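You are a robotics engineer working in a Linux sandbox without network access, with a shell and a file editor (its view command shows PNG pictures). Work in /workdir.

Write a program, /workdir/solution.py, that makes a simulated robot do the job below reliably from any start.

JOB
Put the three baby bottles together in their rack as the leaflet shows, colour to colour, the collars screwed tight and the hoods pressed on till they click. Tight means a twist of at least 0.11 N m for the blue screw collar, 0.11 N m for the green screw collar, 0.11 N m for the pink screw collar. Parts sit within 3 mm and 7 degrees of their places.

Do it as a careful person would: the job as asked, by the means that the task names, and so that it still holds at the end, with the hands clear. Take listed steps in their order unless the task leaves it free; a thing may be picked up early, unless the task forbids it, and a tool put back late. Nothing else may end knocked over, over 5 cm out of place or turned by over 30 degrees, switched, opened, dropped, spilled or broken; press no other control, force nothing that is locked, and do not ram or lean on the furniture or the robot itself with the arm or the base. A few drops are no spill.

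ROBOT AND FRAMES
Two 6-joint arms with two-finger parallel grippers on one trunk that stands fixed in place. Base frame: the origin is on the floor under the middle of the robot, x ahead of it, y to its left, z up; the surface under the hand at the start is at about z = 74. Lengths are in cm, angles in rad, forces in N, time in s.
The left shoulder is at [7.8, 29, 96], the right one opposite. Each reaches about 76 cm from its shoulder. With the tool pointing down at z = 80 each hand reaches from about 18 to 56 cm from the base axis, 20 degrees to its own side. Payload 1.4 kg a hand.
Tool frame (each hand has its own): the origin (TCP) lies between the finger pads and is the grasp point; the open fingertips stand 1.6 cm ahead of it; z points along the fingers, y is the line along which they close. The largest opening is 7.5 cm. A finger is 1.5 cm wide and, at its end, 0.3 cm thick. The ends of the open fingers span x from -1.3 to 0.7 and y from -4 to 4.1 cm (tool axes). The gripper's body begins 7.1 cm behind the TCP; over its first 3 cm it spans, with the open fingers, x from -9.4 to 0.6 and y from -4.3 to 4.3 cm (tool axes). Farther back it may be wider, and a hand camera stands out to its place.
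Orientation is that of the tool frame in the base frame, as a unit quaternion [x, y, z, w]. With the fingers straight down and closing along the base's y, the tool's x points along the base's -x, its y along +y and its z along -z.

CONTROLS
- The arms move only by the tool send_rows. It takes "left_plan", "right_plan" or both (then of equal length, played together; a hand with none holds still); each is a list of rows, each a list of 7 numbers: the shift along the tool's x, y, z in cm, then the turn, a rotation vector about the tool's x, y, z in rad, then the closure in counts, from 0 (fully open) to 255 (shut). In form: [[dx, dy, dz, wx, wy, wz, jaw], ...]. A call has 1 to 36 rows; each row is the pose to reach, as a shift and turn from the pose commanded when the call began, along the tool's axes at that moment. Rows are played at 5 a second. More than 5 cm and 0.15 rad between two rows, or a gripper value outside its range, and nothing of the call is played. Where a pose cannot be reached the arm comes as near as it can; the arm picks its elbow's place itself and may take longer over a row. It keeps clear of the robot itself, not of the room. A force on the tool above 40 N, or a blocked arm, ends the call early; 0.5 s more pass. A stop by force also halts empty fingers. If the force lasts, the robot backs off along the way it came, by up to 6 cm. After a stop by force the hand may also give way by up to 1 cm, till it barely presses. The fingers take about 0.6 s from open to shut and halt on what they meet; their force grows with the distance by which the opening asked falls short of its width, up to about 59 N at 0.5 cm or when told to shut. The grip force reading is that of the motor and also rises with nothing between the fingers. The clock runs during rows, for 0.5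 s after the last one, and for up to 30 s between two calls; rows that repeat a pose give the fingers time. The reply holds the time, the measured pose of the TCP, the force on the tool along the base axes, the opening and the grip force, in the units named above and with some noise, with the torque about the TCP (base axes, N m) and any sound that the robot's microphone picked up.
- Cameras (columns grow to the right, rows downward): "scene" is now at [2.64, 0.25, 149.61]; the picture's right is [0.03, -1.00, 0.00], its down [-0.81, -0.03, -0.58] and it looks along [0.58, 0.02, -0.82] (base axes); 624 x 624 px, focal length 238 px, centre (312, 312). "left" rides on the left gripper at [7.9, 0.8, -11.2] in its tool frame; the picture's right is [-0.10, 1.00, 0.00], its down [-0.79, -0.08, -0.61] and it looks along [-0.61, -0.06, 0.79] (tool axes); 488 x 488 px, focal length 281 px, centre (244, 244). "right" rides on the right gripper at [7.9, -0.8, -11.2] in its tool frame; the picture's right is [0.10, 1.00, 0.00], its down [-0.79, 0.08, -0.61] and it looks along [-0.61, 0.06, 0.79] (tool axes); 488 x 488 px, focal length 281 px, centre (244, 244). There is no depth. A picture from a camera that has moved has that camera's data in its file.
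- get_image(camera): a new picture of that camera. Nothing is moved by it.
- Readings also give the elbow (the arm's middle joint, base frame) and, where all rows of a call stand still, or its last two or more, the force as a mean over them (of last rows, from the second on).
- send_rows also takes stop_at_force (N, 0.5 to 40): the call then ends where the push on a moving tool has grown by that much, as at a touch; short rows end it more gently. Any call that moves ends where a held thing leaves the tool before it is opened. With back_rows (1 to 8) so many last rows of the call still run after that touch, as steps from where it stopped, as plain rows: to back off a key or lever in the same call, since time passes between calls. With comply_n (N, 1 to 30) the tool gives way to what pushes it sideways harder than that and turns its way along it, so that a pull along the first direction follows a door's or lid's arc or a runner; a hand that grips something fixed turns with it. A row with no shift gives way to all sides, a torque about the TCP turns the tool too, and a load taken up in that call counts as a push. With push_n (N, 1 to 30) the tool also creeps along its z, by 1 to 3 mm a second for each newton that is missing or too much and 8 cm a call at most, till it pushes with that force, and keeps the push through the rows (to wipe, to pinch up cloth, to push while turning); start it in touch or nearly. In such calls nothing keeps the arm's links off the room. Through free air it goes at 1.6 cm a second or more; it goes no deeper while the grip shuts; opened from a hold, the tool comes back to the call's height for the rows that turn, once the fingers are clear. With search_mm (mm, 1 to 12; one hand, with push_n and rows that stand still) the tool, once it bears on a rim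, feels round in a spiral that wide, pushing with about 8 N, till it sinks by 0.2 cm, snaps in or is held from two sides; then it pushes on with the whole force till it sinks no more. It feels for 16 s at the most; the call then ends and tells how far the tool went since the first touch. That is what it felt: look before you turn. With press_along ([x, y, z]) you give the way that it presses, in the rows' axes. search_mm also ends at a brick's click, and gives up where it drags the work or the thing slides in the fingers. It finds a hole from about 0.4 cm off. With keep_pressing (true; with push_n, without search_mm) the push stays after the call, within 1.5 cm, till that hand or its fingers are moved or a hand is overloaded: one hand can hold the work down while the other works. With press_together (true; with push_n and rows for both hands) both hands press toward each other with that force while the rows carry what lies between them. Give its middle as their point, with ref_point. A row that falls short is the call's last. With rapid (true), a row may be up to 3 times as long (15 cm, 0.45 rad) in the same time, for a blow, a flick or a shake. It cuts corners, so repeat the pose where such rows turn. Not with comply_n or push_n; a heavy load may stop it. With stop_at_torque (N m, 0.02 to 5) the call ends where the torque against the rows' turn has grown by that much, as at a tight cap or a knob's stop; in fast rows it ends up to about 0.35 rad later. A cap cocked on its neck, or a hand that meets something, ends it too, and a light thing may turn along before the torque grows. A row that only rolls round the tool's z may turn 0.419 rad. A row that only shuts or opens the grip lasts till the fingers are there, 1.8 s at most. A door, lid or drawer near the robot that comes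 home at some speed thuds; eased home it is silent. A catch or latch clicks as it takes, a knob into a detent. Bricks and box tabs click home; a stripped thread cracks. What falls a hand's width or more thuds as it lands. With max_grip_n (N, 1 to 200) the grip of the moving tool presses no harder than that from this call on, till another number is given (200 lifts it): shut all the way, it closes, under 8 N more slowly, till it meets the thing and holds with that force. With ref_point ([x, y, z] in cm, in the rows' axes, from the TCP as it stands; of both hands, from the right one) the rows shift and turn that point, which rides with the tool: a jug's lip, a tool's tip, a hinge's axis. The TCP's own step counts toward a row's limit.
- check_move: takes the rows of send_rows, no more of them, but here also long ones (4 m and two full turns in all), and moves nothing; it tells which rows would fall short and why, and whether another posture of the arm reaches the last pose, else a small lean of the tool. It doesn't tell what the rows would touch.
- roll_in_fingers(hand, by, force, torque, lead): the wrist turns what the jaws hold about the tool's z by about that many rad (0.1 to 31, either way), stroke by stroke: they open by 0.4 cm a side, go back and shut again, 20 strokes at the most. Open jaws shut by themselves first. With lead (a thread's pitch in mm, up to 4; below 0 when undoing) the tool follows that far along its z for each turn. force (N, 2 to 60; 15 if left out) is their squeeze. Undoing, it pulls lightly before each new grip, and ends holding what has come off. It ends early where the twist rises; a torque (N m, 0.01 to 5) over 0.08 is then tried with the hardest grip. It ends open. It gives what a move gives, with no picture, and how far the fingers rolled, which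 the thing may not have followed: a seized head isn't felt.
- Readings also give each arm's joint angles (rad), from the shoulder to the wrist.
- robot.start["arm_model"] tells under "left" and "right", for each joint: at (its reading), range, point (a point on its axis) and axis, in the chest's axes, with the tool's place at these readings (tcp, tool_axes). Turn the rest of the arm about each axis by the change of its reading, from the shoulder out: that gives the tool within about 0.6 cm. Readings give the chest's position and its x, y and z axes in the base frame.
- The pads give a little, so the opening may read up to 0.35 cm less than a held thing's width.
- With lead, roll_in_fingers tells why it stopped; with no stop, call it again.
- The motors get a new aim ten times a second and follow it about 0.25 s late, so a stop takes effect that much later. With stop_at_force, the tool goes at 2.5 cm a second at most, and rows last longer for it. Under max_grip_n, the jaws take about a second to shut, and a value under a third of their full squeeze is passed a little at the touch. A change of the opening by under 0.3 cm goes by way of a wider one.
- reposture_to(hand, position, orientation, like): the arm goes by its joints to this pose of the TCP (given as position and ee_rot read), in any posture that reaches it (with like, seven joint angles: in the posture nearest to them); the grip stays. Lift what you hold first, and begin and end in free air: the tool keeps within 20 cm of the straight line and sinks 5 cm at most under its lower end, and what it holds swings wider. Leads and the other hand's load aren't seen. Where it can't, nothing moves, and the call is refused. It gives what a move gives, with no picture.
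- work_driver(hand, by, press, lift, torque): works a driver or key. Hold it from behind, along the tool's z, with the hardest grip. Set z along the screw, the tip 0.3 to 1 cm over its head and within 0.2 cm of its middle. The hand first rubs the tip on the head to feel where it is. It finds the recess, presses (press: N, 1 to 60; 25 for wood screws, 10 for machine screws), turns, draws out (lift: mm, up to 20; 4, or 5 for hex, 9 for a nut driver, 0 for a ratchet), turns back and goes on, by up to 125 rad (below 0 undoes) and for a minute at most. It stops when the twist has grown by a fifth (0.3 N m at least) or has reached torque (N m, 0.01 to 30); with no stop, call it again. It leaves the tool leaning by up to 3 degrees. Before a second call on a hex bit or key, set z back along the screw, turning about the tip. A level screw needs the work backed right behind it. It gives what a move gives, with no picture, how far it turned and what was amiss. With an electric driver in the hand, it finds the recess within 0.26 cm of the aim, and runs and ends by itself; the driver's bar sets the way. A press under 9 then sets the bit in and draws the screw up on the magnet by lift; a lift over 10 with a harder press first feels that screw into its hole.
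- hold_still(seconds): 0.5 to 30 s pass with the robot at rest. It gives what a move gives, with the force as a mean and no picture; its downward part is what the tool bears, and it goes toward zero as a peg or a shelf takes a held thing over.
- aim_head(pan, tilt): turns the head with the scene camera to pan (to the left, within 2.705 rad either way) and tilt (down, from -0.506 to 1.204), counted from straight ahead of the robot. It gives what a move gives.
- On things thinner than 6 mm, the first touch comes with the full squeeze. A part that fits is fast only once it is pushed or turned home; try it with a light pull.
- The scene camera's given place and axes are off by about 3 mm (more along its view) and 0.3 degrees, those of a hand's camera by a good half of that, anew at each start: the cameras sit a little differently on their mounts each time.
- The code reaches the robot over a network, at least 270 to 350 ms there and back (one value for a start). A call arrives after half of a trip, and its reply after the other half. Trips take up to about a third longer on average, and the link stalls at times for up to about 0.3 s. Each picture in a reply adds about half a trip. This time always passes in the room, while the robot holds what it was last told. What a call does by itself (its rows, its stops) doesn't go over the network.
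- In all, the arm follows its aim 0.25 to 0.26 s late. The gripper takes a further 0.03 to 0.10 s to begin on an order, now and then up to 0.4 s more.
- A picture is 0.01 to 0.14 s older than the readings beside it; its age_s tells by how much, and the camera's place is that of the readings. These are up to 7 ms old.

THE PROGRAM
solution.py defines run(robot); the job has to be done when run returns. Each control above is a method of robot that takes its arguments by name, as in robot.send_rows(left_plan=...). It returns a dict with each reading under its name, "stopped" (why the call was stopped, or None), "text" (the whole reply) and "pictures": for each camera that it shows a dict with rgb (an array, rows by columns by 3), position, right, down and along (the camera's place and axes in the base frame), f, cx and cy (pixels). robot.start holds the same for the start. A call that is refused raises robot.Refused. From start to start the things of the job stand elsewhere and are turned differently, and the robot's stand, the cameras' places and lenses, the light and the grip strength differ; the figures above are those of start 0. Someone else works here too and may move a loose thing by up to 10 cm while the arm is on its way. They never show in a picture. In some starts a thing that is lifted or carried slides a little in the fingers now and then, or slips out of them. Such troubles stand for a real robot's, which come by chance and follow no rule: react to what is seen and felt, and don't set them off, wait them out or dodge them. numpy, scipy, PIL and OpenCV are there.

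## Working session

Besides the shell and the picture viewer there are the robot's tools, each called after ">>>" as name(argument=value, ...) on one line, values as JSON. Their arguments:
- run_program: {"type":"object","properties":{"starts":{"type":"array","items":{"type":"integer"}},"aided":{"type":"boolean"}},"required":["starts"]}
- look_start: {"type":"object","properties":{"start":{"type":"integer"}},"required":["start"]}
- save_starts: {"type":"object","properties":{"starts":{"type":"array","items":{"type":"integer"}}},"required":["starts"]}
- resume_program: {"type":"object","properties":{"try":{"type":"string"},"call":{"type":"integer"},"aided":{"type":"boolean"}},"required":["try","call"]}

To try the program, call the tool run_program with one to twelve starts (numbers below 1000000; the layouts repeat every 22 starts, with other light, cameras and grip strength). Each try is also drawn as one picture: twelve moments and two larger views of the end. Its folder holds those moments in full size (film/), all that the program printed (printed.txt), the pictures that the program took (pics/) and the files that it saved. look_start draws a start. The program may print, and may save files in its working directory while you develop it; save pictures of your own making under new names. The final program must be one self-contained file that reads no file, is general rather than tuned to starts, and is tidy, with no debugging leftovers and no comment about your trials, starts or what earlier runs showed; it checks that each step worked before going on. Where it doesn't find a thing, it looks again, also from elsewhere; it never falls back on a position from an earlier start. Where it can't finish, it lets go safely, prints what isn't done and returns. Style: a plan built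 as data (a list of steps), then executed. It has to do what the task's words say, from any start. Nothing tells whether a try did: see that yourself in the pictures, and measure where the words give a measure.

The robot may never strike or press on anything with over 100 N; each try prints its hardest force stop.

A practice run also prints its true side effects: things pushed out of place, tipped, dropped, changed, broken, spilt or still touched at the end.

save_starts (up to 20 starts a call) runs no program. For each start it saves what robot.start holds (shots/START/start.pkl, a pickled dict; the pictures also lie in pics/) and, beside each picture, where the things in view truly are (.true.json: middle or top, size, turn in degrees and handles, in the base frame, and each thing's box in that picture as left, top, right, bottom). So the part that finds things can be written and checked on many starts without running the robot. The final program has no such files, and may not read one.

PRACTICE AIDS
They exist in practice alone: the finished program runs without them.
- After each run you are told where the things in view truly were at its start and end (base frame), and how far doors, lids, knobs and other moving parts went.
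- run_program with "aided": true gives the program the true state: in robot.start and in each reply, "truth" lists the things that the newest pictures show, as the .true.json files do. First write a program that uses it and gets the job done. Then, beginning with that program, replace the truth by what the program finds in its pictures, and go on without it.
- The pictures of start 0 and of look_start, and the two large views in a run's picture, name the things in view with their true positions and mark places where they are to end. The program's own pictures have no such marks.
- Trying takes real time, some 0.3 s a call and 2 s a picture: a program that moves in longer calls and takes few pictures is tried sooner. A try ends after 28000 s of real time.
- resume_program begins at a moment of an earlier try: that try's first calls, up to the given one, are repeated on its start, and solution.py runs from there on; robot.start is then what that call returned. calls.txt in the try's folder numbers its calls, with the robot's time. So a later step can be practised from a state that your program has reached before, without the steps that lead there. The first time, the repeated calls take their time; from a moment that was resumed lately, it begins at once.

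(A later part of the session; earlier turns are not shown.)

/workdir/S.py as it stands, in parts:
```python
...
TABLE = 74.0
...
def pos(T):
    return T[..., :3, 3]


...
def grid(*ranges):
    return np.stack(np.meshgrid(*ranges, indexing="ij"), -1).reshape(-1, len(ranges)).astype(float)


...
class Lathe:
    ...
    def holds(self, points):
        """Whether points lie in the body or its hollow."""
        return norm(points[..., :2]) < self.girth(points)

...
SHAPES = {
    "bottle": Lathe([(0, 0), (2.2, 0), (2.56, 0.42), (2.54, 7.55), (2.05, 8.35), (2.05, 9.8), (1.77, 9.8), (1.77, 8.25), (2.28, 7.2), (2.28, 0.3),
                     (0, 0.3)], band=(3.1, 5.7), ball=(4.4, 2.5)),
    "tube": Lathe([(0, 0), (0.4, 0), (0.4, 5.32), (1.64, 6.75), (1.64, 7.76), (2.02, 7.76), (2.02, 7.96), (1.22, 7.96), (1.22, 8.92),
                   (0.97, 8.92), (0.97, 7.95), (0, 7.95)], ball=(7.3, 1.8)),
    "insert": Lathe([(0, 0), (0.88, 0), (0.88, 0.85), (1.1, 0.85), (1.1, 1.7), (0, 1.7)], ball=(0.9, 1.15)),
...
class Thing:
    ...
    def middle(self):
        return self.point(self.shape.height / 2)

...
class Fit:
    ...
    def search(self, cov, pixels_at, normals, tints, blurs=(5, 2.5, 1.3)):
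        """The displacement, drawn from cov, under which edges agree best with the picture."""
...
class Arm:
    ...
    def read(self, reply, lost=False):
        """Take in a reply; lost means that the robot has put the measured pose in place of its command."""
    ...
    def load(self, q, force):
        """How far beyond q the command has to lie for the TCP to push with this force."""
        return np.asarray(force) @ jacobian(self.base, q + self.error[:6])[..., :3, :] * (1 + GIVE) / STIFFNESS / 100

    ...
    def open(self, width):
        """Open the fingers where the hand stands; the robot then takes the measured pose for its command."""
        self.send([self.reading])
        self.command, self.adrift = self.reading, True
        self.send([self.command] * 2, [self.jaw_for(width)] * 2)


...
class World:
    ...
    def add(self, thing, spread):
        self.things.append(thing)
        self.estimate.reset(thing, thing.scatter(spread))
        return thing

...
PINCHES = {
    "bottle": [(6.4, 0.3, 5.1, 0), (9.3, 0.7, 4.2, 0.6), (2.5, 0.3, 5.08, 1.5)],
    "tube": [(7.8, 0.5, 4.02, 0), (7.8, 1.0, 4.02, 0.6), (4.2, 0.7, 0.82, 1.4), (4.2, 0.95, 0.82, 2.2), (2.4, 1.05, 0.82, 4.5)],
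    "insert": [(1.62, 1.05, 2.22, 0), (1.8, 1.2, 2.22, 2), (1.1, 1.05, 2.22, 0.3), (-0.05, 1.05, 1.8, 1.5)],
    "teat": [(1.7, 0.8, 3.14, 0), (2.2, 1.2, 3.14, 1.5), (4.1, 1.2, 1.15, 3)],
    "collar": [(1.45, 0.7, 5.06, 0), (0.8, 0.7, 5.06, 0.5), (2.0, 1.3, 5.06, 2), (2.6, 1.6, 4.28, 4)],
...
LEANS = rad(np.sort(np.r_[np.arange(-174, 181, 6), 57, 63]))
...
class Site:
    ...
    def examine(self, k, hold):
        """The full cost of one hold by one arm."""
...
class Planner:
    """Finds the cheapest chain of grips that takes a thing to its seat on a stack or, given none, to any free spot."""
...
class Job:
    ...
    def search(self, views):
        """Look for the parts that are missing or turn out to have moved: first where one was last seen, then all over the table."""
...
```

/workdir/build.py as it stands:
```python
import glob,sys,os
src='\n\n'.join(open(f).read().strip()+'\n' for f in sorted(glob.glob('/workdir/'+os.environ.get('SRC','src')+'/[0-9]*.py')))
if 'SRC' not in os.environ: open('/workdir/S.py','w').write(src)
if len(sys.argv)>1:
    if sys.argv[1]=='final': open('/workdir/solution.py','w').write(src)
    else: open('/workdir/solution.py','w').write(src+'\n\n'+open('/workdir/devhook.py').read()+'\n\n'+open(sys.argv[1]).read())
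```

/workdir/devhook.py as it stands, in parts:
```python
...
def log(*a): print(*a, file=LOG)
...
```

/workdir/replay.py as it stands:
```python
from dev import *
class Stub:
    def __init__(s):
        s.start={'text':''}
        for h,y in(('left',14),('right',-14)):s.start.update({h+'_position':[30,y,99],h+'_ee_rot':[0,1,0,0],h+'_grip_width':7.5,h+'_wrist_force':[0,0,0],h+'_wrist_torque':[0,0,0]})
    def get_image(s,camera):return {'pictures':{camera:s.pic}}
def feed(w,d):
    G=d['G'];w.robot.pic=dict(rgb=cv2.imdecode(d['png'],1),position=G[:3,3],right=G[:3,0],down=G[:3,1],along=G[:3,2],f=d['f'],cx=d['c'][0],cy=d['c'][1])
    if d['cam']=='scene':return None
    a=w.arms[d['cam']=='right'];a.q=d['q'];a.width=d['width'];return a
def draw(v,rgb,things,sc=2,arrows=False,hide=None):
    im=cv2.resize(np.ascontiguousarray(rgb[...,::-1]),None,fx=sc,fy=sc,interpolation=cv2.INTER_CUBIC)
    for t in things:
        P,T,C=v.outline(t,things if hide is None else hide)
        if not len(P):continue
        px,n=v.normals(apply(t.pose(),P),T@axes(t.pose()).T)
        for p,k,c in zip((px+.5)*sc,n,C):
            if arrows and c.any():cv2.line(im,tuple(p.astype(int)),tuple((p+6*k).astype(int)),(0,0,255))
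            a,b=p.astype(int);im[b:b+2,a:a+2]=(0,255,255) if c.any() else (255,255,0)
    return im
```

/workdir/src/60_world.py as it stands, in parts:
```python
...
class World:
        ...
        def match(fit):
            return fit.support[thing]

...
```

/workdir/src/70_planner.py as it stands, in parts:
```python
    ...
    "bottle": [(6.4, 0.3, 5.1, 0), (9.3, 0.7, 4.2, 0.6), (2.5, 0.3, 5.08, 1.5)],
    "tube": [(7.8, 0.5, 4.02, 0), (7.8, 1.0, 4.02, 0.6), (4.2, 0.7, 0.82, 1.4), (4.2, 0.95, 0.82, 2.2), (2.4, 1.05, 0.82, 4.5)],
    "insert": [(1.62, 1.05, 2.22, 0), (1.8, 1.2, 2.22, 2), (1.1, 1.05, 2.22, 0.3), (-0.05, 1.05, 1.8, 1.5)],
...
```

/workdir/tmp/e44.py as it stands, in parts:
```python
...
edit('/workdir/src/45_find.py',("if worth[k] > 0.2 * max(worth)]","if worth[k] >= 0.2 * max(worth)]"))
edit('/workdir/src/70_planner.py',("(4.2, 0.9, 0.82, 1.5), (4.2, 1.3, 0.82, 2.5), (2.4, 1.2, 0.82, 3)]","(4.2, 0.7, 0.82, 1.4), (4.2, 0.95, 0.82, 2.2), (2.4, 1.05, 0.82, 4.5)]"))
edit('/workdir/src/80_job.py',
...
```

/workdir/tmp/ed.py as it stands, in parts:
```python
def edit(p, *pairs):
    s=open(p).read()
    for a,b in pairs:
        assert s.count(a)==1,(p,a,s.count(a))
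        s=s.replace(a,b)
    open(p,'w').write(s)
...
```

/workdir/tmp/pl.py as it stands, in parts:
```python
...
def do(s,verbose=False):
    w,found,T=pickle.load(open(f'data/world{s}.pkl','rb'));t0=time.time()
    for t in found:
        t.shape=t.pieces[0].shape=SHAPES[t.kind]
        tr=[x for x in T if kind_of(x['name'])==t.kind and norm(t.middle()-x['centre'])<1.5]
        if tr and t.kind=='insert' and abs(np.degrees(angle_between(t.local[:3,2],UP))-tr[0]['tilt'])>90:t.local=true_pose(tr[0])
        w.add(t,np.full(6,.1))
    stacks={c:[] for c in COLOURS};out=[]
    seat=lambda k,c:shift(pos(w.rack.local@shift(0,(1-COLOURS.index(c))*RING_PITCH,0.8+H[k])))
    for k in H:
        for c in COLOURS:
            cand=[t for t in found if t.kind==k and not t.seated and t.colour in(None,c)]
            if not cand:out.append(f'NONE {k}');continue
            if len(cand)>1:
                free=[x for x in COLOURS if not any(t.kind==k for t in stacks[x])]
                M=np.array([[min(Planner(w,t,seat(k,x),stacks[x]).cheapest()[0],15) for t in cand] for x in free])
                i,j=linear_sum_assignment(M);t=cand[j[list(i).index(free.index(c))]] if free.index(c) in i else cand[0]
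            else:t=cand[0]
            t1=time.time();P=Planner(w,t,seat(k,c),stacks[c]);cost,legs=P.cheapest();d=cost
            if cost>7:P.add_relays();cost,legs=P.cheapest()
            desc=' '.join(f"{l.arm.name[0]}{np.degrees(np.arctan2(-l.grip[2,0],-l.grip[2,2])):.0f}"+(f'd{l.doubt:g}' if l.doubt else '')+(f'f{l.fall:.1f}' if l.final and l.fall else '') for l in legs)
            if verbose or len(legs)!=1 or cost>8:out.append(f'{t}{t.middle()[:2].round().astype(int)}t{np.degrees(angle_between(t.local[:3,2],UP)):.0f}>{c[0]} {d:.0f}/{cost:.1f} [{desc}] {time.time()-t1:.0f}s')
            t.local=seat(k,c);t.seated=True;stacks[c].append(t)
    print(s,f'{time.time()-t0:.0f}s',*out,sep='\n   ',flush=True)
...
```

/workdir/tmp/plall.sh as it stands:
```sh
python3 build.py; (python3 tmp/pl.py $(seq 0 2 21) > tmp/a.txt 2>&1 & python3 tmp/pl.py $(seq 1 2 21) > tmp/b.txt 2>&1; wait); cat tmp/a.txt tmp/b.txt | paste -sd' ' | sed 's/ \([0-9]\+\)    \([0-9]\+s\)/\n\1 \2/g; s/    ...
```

```bash
cd /workdir && python3 - <<'E'
import re
s=open('tmp/pl.py').read()
s=s.replace("t0=time.time()\n    for t in found:","t0=time.time();w.floor=TABLE\n    for a in w.arms:a.extremes=np.vstack([grid([0.6, -0.65], [-0.35, 0.35], [1.58], [0]), grid([-9], [-3.6, 3.6], [-6.4], [1.1]), a.spheres[-1]])\n    for t in found:\n        t.inspections=0",1)
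open('tmp/pl.py','w').write(s)
E
bash tmp/plall.sh 2>&1 | cut -c1-420
```

```text
0 | 7s | pink hood[ 75 -56]t0>p 12/11.2 [r63d4 r18] 0s
2 6s | green hood[ 79 -35]t0>g 14/13.6 [r60d4 r30] 0s
4 8s | tube[30 25]t85>b 9/5.3 [l-90 l72f0.9] 2s
6 12s | tube[22 25]t85>g inf/10.4 [l-96d0.6 r72f0.9] 3s
8 6s
10 11s | tube[26 21]t81>g inf/6.6 [l-96d0.6 l72f0.9] 3s
12 9s | blue bottle[72 21]t91>b inf/7.3 [l138d1.5 r63] 2s | tube[69 10]t78>p inf/inf [] 2s
14 7s
16 6s
18 6s | green hood[ 81 -21]t0>g inf/inf [] 0s
20 7s | pink bottle[72 38]t90>p inf/7.5 [l138d1.5 r72] 2s
1 5s | NONE tube
3 9s | tube[35 29]t79>b inf/7.5 [l-78d2.2 r72f0.9] 2s
5 8s | tube[66 39]t79>g inf/10.3 [l-72d2.2 r72f0.9] 2s | green hood[ 76 -54]t0>g 13/12.3 [r63d4 r24] 0s
7 13s | green bottle[72 37]t90>g inf/7.6 [l138d1.5 l66] 2s | tube[60 15]t84>g 13/6.0 [l114d0.6 l72f0.9] 2s | insert[63 45]t177>g inf/11.0 [l-132d1.5 l84] 4s | green collar[ 79 -45]t0>g inf/inf [] 1s
9 8s | tube[ 61 -13]t79>p 10/11.0 [r-60d2.2 l72f0.9] 2s
11 12s | blue bottle[67 19]t90>b inf/6.7 [l132 r66] 2s | insert[29 36]t180>p inf/11.3 [l144d1.5 l84] 4s
13 11s | tube[59 14]t86>b inf/5.4 [l126 l72f0.9] 2s | tube[42 29]t79>p 8/8.3 [l-78d2.2 r72f0.9] 2s
15 11s | green bottle[72 28]t90>g inf/7.2 [l138 r66] 2s | tube[53 25]t79>g inf/8.0 [l-78d2.2 l72f0.9] 2s
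17 8s | pink bottle[33 42]t91>p inf/5.0 [l96 l60] 2s
19 6s | blue hood[ 79 -39]t0>b 14/12.9 [r63d4 l18] 0s
21 8s | tube[52 20]t79>p inf/9.7 [l-78d2.2 r72f0.9] 2s
```

```bash
cd /workdir && python3 - <<'E'
import glob,re
for f in sorted(glob.glob('runs/04[0-3]_*/log.txt')):
    L=open(f).read().split('\n');cur=None
    for i,l in enumerate(L):
        if l.startswith('PICK'):cur=l
        m=re.search(r'#(\d+) closed ([\d.]+)',l)
        if m and cur and 'PICK tube' in cur and 'w4.02' in cur:
            w=float(m.group(2))
            if w<3.75:
                nxt=[x[:110] for x in L[i+1:i+60] if re.match(r'(PICK|SET|STEP|TROUBLE|   ENTER)',x)][:3]
                print(f[5:16],m.group(1),w,cur[:75]);[print('      ',x) for x in nxt]
            cur=None
E
```

```text
042_start40 120 3.74 PICK tube [35.1  36.98 76.16] t78 left lean 66 w4.02 d0 final True fall 1.2
       SET_IN tube [35.37 37.2  79.8 ] t77 left lean 65 w3.84 d0 final True fall 1.40 rest [51.27 11.86 76.79] t0
          ENTER tube True
       STEP seat tube pink #137 t=298.6 cpu=83
042_start40 144 3.73 PICK tube [36.97 21.23 75.65] t87 left lean 84 w4.02 d0 final True fall 0.9
       SET_IN tube [36.99 20.9  79.73] t85 left lean 84 w3.83 d0 final True fall 0.90 rest [51.11 -6.72 76.78] t0
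          ENTER tube True
       STEP seat insert blue #162 t=340.4 cpu=87
042_start44 167 3.72 PICK tube [35.95 36.45 75.95] t87 left lean 84 w4.02 d0 final True fall 0.9
       SET_IN tube [36.82 36.4  79.31] t79 left lean 73 w3.82 d0 final True fall 1.00 rest [ 51.43 -11.68  76.81] t0
          ENTER tube True
       STEP seat insert blue #184 t=356.8 cpu=76
042_start46 117 3.74 PICK tube [40.3   9.18 75.31] t78 left lean 72 w4.02 d0 final True fall 1.1
       SET_IN tube [40.53  9.   79.44] t78 left lean 71 w3.84 d0 final True fall 1.10 rest [51.26  7.17 76.79] t0
          ENTER tube True
       STEP seat tube green #134 t=238.3 cpu=47
042_start49 115 3.74 PICK tube [38.71  9.85 75.66] t84 left lean 78 w4.02 d0 final True fall 1.0
       SET_IN tube [39.04  9.74 79.88] t85 left lean 78 w3.84 d0 final True fall 1.10 rest [51.95  2.34 76.8 ] t0
          ENTER tube True
       STEP seat tube green #133 t=254.1 cpu=39
042_start51 155 3.74 PICK tube [37.07  3.55 75.32] t78 left lean 72 w4.02 d0 final True fall 1.0
       SET_IN tube [37.46  3.49 79.39] t78 left lean 72 w3.84 d0 final True fall 1.20 rest [51.24 -2.3  76.78] t0
          ENTER tube True
       STEP seat tube pink #172 t=310.7 cpu=43
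042_start52 176 3.73 PICK tube [35.59 -1.14 75.32] t79 right lean 72 w4.02 d0 final True fall 1.
       SET_IN tube [35.63 -0.79 79.47] t79 right lean 71 w3.83 d0 final True fall 1.30 rest [51.42 -1.91 76.8 ] t0
          ENTER tube True
       STEP seat insert blue #195 t=376.4 cpu=73
042_start59 169 3.74 PICK tube [34.38 -0.78 75.3 ] t78 left lean 78 w4.02 d0 final True fall 1.0
       SET_IN tube [34.39 -0.77 79.28] t78 left lean 78 w3.84 d0 final True fall 1.10 rest [51.49 -7.4  76.79] t0
          ENTER tube True
       STEP seat tube pink #186 t=363.4 cpu=85
042_start59 211 3.71 PICK tube [35.59  5.05 75.32] t79 right lean 78 w4.02 d0 final True fall 1.
       SET_IN tube [35.64  4.98 79.35] t78 right lean 76 w3.81 d0 final True fall 1.30 rest [ 51.46 -16.59  76.79] t0
          ENTER tube True
       STEP seat insert blue #229 t=447.3 cpu=95
042_start61 147 3.74 PICK tube [24.97 -4.23 75.29] t79 right lean 78 w4.02 d0 final True fall 1.
       SET_IN tube [25.39 -3.76 78.63] t71 right lean 70 w3.84 d0 final True fall 1.60 rest [46.16  1.76 76.79] t0
          ENTER tube True
       STEP seat tube green #166 t=336.8 cpu=82
042_start61 176 3.71 PICK tube [34.85 15.08 76.12] t78 left lean 66 w4.02 d0.6 final True fall 1
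       SET_IN tube [34.88 14.96 80.05] t78 left lean 66 w3.81 d0.6 final True fall 1.10 rest [46.23 -7.69 76.79] t0
          ENTER tube True
       STEP seat tube pink #192 t=385.7 cpu=88
042_start64 158 3.71 PICK tube [35.18 22.75 75.68] t83 left lean 72 w4.02 d0 final True fall 1.0
       SET_IN tube [35.26 22.83 79.75] t83 left lean 72 w3.81 d0 final True fall 1.10 rest [51.5   3.31 76.78] t0
          ENTER tube True
       STEP seat tube pink #176 t=334.4 cpu=71
042_start64 183 3.73 PICK tube [37.31 49.15 75.71] t83 left lean 72 w4.02 d0 final True fall 1.0
       SET_IN tube [37.42 49.39 79.89] t82 left lean 72 w3.83 d0 final True fall 1.00 rest [51.76 -6.1  76.79] t0
          ENTER tube True
       STEP seat insert blue #201 t=383.1 cpu=76
042_start77 128 3.73 PICK tube [58.48 34.61 75.32] t78 left lean -36 w4.02 d0 final True fall 1.
       SET_IN tube [58.19 34.8  78.86] t78 left lean -36 w3.83 d0 final True fall 1.60 rest [45.83 -3.06 76.78] t0
          ENTER tube True
       STEP seat tube green #145 t=280.2 cpu=54
042_start77 155 3.74 PICK tube [32.64 21.03 76.12] t79 right lean 78 w4.02 d0.6 final True fall 
       SET_IN tube [32.89 21.4  80.3 ] t77 right lean 78 w3.84 d0.6 final True fall 1.10 rest [ 45.9  -12.14  76.79] 
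          ENTER tube True
       STEP seat tube pink #173 t=336.1 cpu=60
042_start85 150 3.72 PICK tube [39.7   6.56 75.31] t78 left lean 78 w4.02 d0 final True fall 1.0
       SET_IN tube [39.7   6.51 79.3 ] t79 left lean 78 w3.82 d0 final True fall 1.20 rest [51.67  2.93 76.79] t0
          ENTER tube True
       STEP seat tube pink #168 t=308.6 cpu=58
043_start45 136 3.72 PICK tube [38.   -4.47 75.32] t79 left lean 90 w4.02 d0 final True fall 0.9
       SET_IN tube [37.99 -4.43 79.38] t78 left lean 90 w3.81 d0 final True fall 0.70 rest [ 51.24 -12.23  76.79] t0
          ENTER tube True
       STEP seat tube pink #159 t=291.0 cpu=51
043_start45 183 3.73 PICK tube [35.34  3.21 75.69] t79 left lean 72 w4.02 d0 final True fall 1.0
       SET_IN tube [35.28  3.68 79.69] t84 left lean 77 w3.83 d0 final True fall 1.10 rest [ 51.37 -21.45  76.79] t0
          ENTER tube True
       STEP seat insert blue #199 t=364.9 cpu=60
043_start53 109 3.73 PICK tube [44.5  27.45 75.86] t88 left lean 84 w4.02 d0 final True fall 0.9
       SET_IN tube [44.74 27.47 79.9 ] t85 left lean 84 w3.83 d0 final True fall 0.90 rest [51.36 -7.69 76.79] t0
          ENTER tube True
       STEP seat tube green #127 t=236.0 cpu=43
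043_start53 136 3.72 PICK tube [ 37.01 -15.46  75.32] t78 right lean 72 w4.02 d0 final True fall
       SET_IN tube [ 37.07 -15.26  79.34] t78 right lean 72 w3.82 d0 final True fall 1.20 rest [ 51.33 -17.07  76.79]
          ENTER tube True
       STEP seat tube pink #153 t=283.3 cpu=46
043_start54 141 3.74 PICK tube [27.31 10.55 75.32] t78 left lean 72 w4.02 d0 final True fall 1.1
       SET_IN tube [27.43 10.52 79.17] t78 left lean 71 w3.84 d0 final True fall 1.20 rest [40.5  -2.04 76.8 ] t0
          ENTER tube True
       STEP seat tube pink #159 t=302.1 cpu=64
043_start54 166 3.74 PICK tube [25.43 21.13 75.82] t80 left lean -102 w4.02 d0.6 final False fal
       SET_DOWN tube [25.71 21.6  79.83] t80 left lean -102 w3.84 d0.6 final False fall 0.05 rest [22.4   6.56 74.43]
       PICK tube [24.58 10.35 75.32] t79 left lean 72 w4.02 d0 final True fall 1.00 rest [ 40.62 -11.33  76.77] t0
       SET_IN tube [24.74 10.17 79.27] t78 left lean 73 w3.81 d0 final True fall 1.10 rest [ 40.62 -11.33  76.77] t0
043_start54 182 3.71 PICK tube [24.58 10.35 75.32] t79 left lean 72 w4.02 d0 final True fall 1.0
       SET_IN tube [24.74 10.17 79.27] t78 left lean 73 w3.81 d0 final True fall 1.10 rest [ 40.62 -11.33  76.77] t0
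          ENTER tube True
       STEP seat insert blue #200 t=383.3 cpu=73
043_start56 165 3.74 PICK tube [44.97  7.79 76.11] t78 left lean 72 w4.02 d0 final True fall 1.1
       SET_IN tube [44.85  7.68 80.12] t78 left lean 71 w3.84 d0 final True fall 1.10 rest [ 51.42 -17.48  76.79] t0
          ENTER tube True
       STEP seat tube pink #181 t=336.2 cpu=42
043_start56 208 3.74 PICK tube [37.1  -4.94 75.32] t79 right lean 72 w4.02 d0 final True fall 1.
       SET_IN tube [37.12 -4.51 79.27] t78 right lean 72 w3.84 d0 final True fall 1.30 rest [ 51.42 -26.68  76.79] t0
          ENTER tube True
       STEP seat insert blue #226 t=419.4 cpu=50
043_start57 112 3.72 PICK tube [59.35 40.25 75.72] t85 left lean 90 w4.02 d0.6 final True fall 0
       SET_IN tube [59.5  40.26 79.28] t83 left lean 90 w3.82 d0.6 final True fall 0.80 rest [51.45  6.87 76.8 ] t0
          ENTER tube True
       STEP seat tube green #131 t=236.3 cpu=37
043_start57 155 3.7 PICK tube [38.59  2.66 75.32] t79 right lean 72 w4.02 d0 final True fall 1.
       SET_IN tube [38.66  2.81 79.3 ] t78 right lean 72 w3.80 d0 final True fall 1.20 rest [51.59 -2.3  76.78] t0
          ENTER tube True
       STEP seat tube pink #173 t=319.3 cpu=47
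043_start57 183 3.74 PICK tube [60.32 13.9  75.69] t84 left lean 126 w4.02 d0 final False fall 0
       SET_DOWN tube [60.01 13.62 79.22] t84 left lean 123 w3.84 d0 final False fall 0.05 rest [35.59 37.14 75.23] t7
       PICK tube [39.96 37.14 76.12] t79 left lean 72 w4.02 d0 final True fall 1.00 rest [ 51.35 -11.5   76.79] t0
       SET_IN tube [39.34 37.17 79.8 ] t78 left lean 72 w3.83 d0 final True fall 1.10 rest [ 51.35 -11.5   76.79] t0
043_start57 199 3.73 PICK tube [39.96 37.14 76.12] t79 left lean 72 w4.02 d0 final True fall 1.0
       SET_IN tube [39.34 37.17 79.8 ] t78 left lean 72 w3.83 d0 final True fall 1.10 rest [ 51.35 -11.5   76.79] t0
          ENTER tube True
       STEP seat insert blue #219 t=402.9 cpu=58
043_start60 114 3.74 PICK tube [30.29 44.29 75.6 ] t84 left lean 72 w4.02 d0 final True fall 1.0
       SET_IN tube [30.46 44.3  79.71] t83 left lean 72 w3.84 d0 final True fall 1.30 rest [46.77 12.37 76.79] t0
          ENTER tube True
       STEP seat tube green #132 t=230.5 cpu=31
043_start62 159 3.74 PICK tube [53.6  20.57 76.12] t78 left lean 72 w4.02 d0 final True fall 1.0
       SET_IN tube [53.47 20.43 80.14] t78 left lean 72 w3.84 d0 final True fall 1.10 rest [51.71 -6.27 76.8 ] t0
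          ENTER tube True
       STEP seat insert blue #176 t=328.3 cpu=68
```

```bash
cd /workdir && grep -hE "^(PICK|SET_DOWN|SET_IN) tube|^FOUND" runs/043_start56/log.txt | cut -c1-260 | head; grep -A8 '^PINCHES' src_v7/70_planner.py | grep tube; ls runs | grep -E "start(12|34|56|78)$"
```

```text
FOUND blue collar[ 59 -43]t0 green collar[ 41 -51]t0 pink collar[ 49 -55]t0 blue hood[ 57 -56]t0 green hood[ 64 -65]t0 pink hood[ 33 -27]t0 insert[ 38 -10]t0 insert[ 40 -27]t0 insert[34 -2]t0 blue bottle[71 21]t90 green bottle[67 34]t0 pink bottle[47 39]t0 tea
PICK tube [42.66 -8.28 75.31] t78 right lean 72 w4.02 d0 final True fall 1.00 rest [51.43 -8.31 76.79] t0
SET_IN tube [42.75 -8.21 79.27] t78 right lean 72 w3.86 d0 final True fall 1.10 rest [51.45 -8.32 76.79] t0
PICK tube [44.97  7.79 76.11] t78 left lean 72 w4.02 d0 final True fall 1.10 rest [ 51.43 -17.49  76.79] t0
SET_IN tube [44.85  7.68 80.12] t78 left lean 71 w3.84 d0 final True fall 1.10 rest [ 51.42 -17.48  76.79] t0
PICK tube [68.54  9.36 75.32] t78 left lean -72 w0.82 d2.5 final False fall 0.05 rest [34.91 -8.73 74.43] t79
SET_DOWN tube [68.32  9.38 79.02] t77 left lean -72 w0.73 d2.5 final False fall 0.05 rest [34.91 -8.73 74.43] t79
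PICK tube [37.1  -4.94 75.32] t79 right lean 72 w4.02 d0 final True fall 1.10 rest [ 51.42 -26.68  76.79] t0
SET_IN tube [37.12 -4.51 79.27] t78 right lean 72 w3.84 d0 final True fall 1.30 rest [ 51.42 -26.68  76.79] t0
    "tube": [(7.8, 0.5, 4.02, 0), (7.8, 1.0, 4.02, 0.6), (4.2, 0.9, 0.82, 1.5), (4.2, 1.3, 0.82, 2.5), (2.4, 1.2, 0.82, 3)],
023_start12
034_start34
043_start56
```

```bash
cd /workdir/tmp && cat > t12.py <<'E'
from replay import *
import S
w,found,T=pickle.load(open('data/world12.pkl','rb'));w.floor=TABLE
for a in w.arms:a.extremes=np.vstack([grid([0.6, -0.65], [-0.35, 0.35], [1.58], [0]), grid([-9], [-3.6, 3.6], [-6.4], [1.1]), a.spheres[-1]])
for t in found:
    t.inspections=0;t.shape=t.pieces[0].shape=SHAPES[t.kind]
    if t.kind!='bottle':w.add(t,np.full(6,.1))
t=[t for t in found if t.kind=='tube' and t.middle()[0]>65][0]
print(t.middle(),t.local[:3,2],pos(w.leaflet.local))
for pin in [(4.2,0.7),(4.2,0.95),(4.2,1.1),(4.2,1.2),(4.2,1.3),(2.4,1.05),(2.4,1.2),(3.3,1.05),(4.8,1.0)]:
    S.PINCHES['tube']=[(*pin,0.82,0)]
    P=Planner(w,t);s=P.sites[0]
    c=[(round(float(s.examine(k,h)),1),k,round(np.degrees(LEANS[h]))) for k in (0,1) for h in range(len(LEANS)) if np.isfinite(s.costs[k,h]+P.holds.costs[h])]
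    print(pin,sorted(c)[:4], 'holds',np.degrees(LEANS[np.isfinite(P.holds.costs)]).round()[[0,-1]])
E
python3 t12.py | head -20
```

```text
Traceback (most recent call last):
  File "/workdir/tmp/t12.py", line 3, in <module>
    w,found,T=pickle.load(open('data/world12.pkl','rb'));w.floor=TABLE
                          ~~~~^^^^^^^^^^^^^^^^^^^^^^^^^
FileNotFoundError: [Errno 2] No such file or directory: 'data/world12.pkl'
```

```bash
cd /workdir && python3 tmp/t12.py | head -20
```

```text
[68.67  9.93 75.31] [-0.09  0.98  0.2 ] [ 77.92 -22.23  87.32]
(4.2, 0.7) [] holds [-174.  180.]
(4.2, 0.95) [] holds [-174.  180.]
(4.2, 1.1) [] holds [-174.  180.]
(4.2, 1.2) [(7.6, 0, -60)] holds [-174.  180.]
(4.2, 1.3) [(4.0, 0, -66), (4.4, 0, -48), (4.7, 0, -72), (4.9, 0, -54)] holds [-174.  180.]
(2.4, 1.05) [] holds [-174.  180.]
(2.4, 1.2) [] holds [-174.  180.]
(3.3, 1.05) [] holds [-174.  180.]Traceback (most recent call last):
  File "/workdir/tmp/t12.py", line 14, in <module>
    print(pin,sorted(c)[:4], 'holds',np.degrees(LEANS[np.isfinite(P.holds.costs)]).round()[[0,-1]])
                                     ~~~~~~~~~~~~~~~~~~~~~~~~~~~~~~~~~~~~~~~~~~~~~~~~~~~~~^^^^^^^^
IndexError: index 0 is out of bounds for axis 0 with size 0
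```

```bash
cd /workdir && python3 - <<'E'
import sys;sys.path.insert(0,'tmp')
from ed import *
edit('src/70_planner.py',("(4.2, 0.95, 0.82, 2.2), (2.4, 1.05, 0.82, 4.5)]","(4.2, 0.95, 0.82, 2.2), (4.2, 1.3, 0.82, 5), (2.4, 1.05, 0.82, 4.5)]"))
E
python3 build.py; python3 tmp/pl.py 12 | grep tube; python3 build.py tmp/none.py
```

```text
   tube[45  8]t79>b 2/2.0 [l72f0.9] 0s
   tube[43 -8]t79>g 2/1.8 [r72f0.9] 0s
   tube[69 10]t78>p inf/14.0 [l-66d5 r72f0.9] 2s
```

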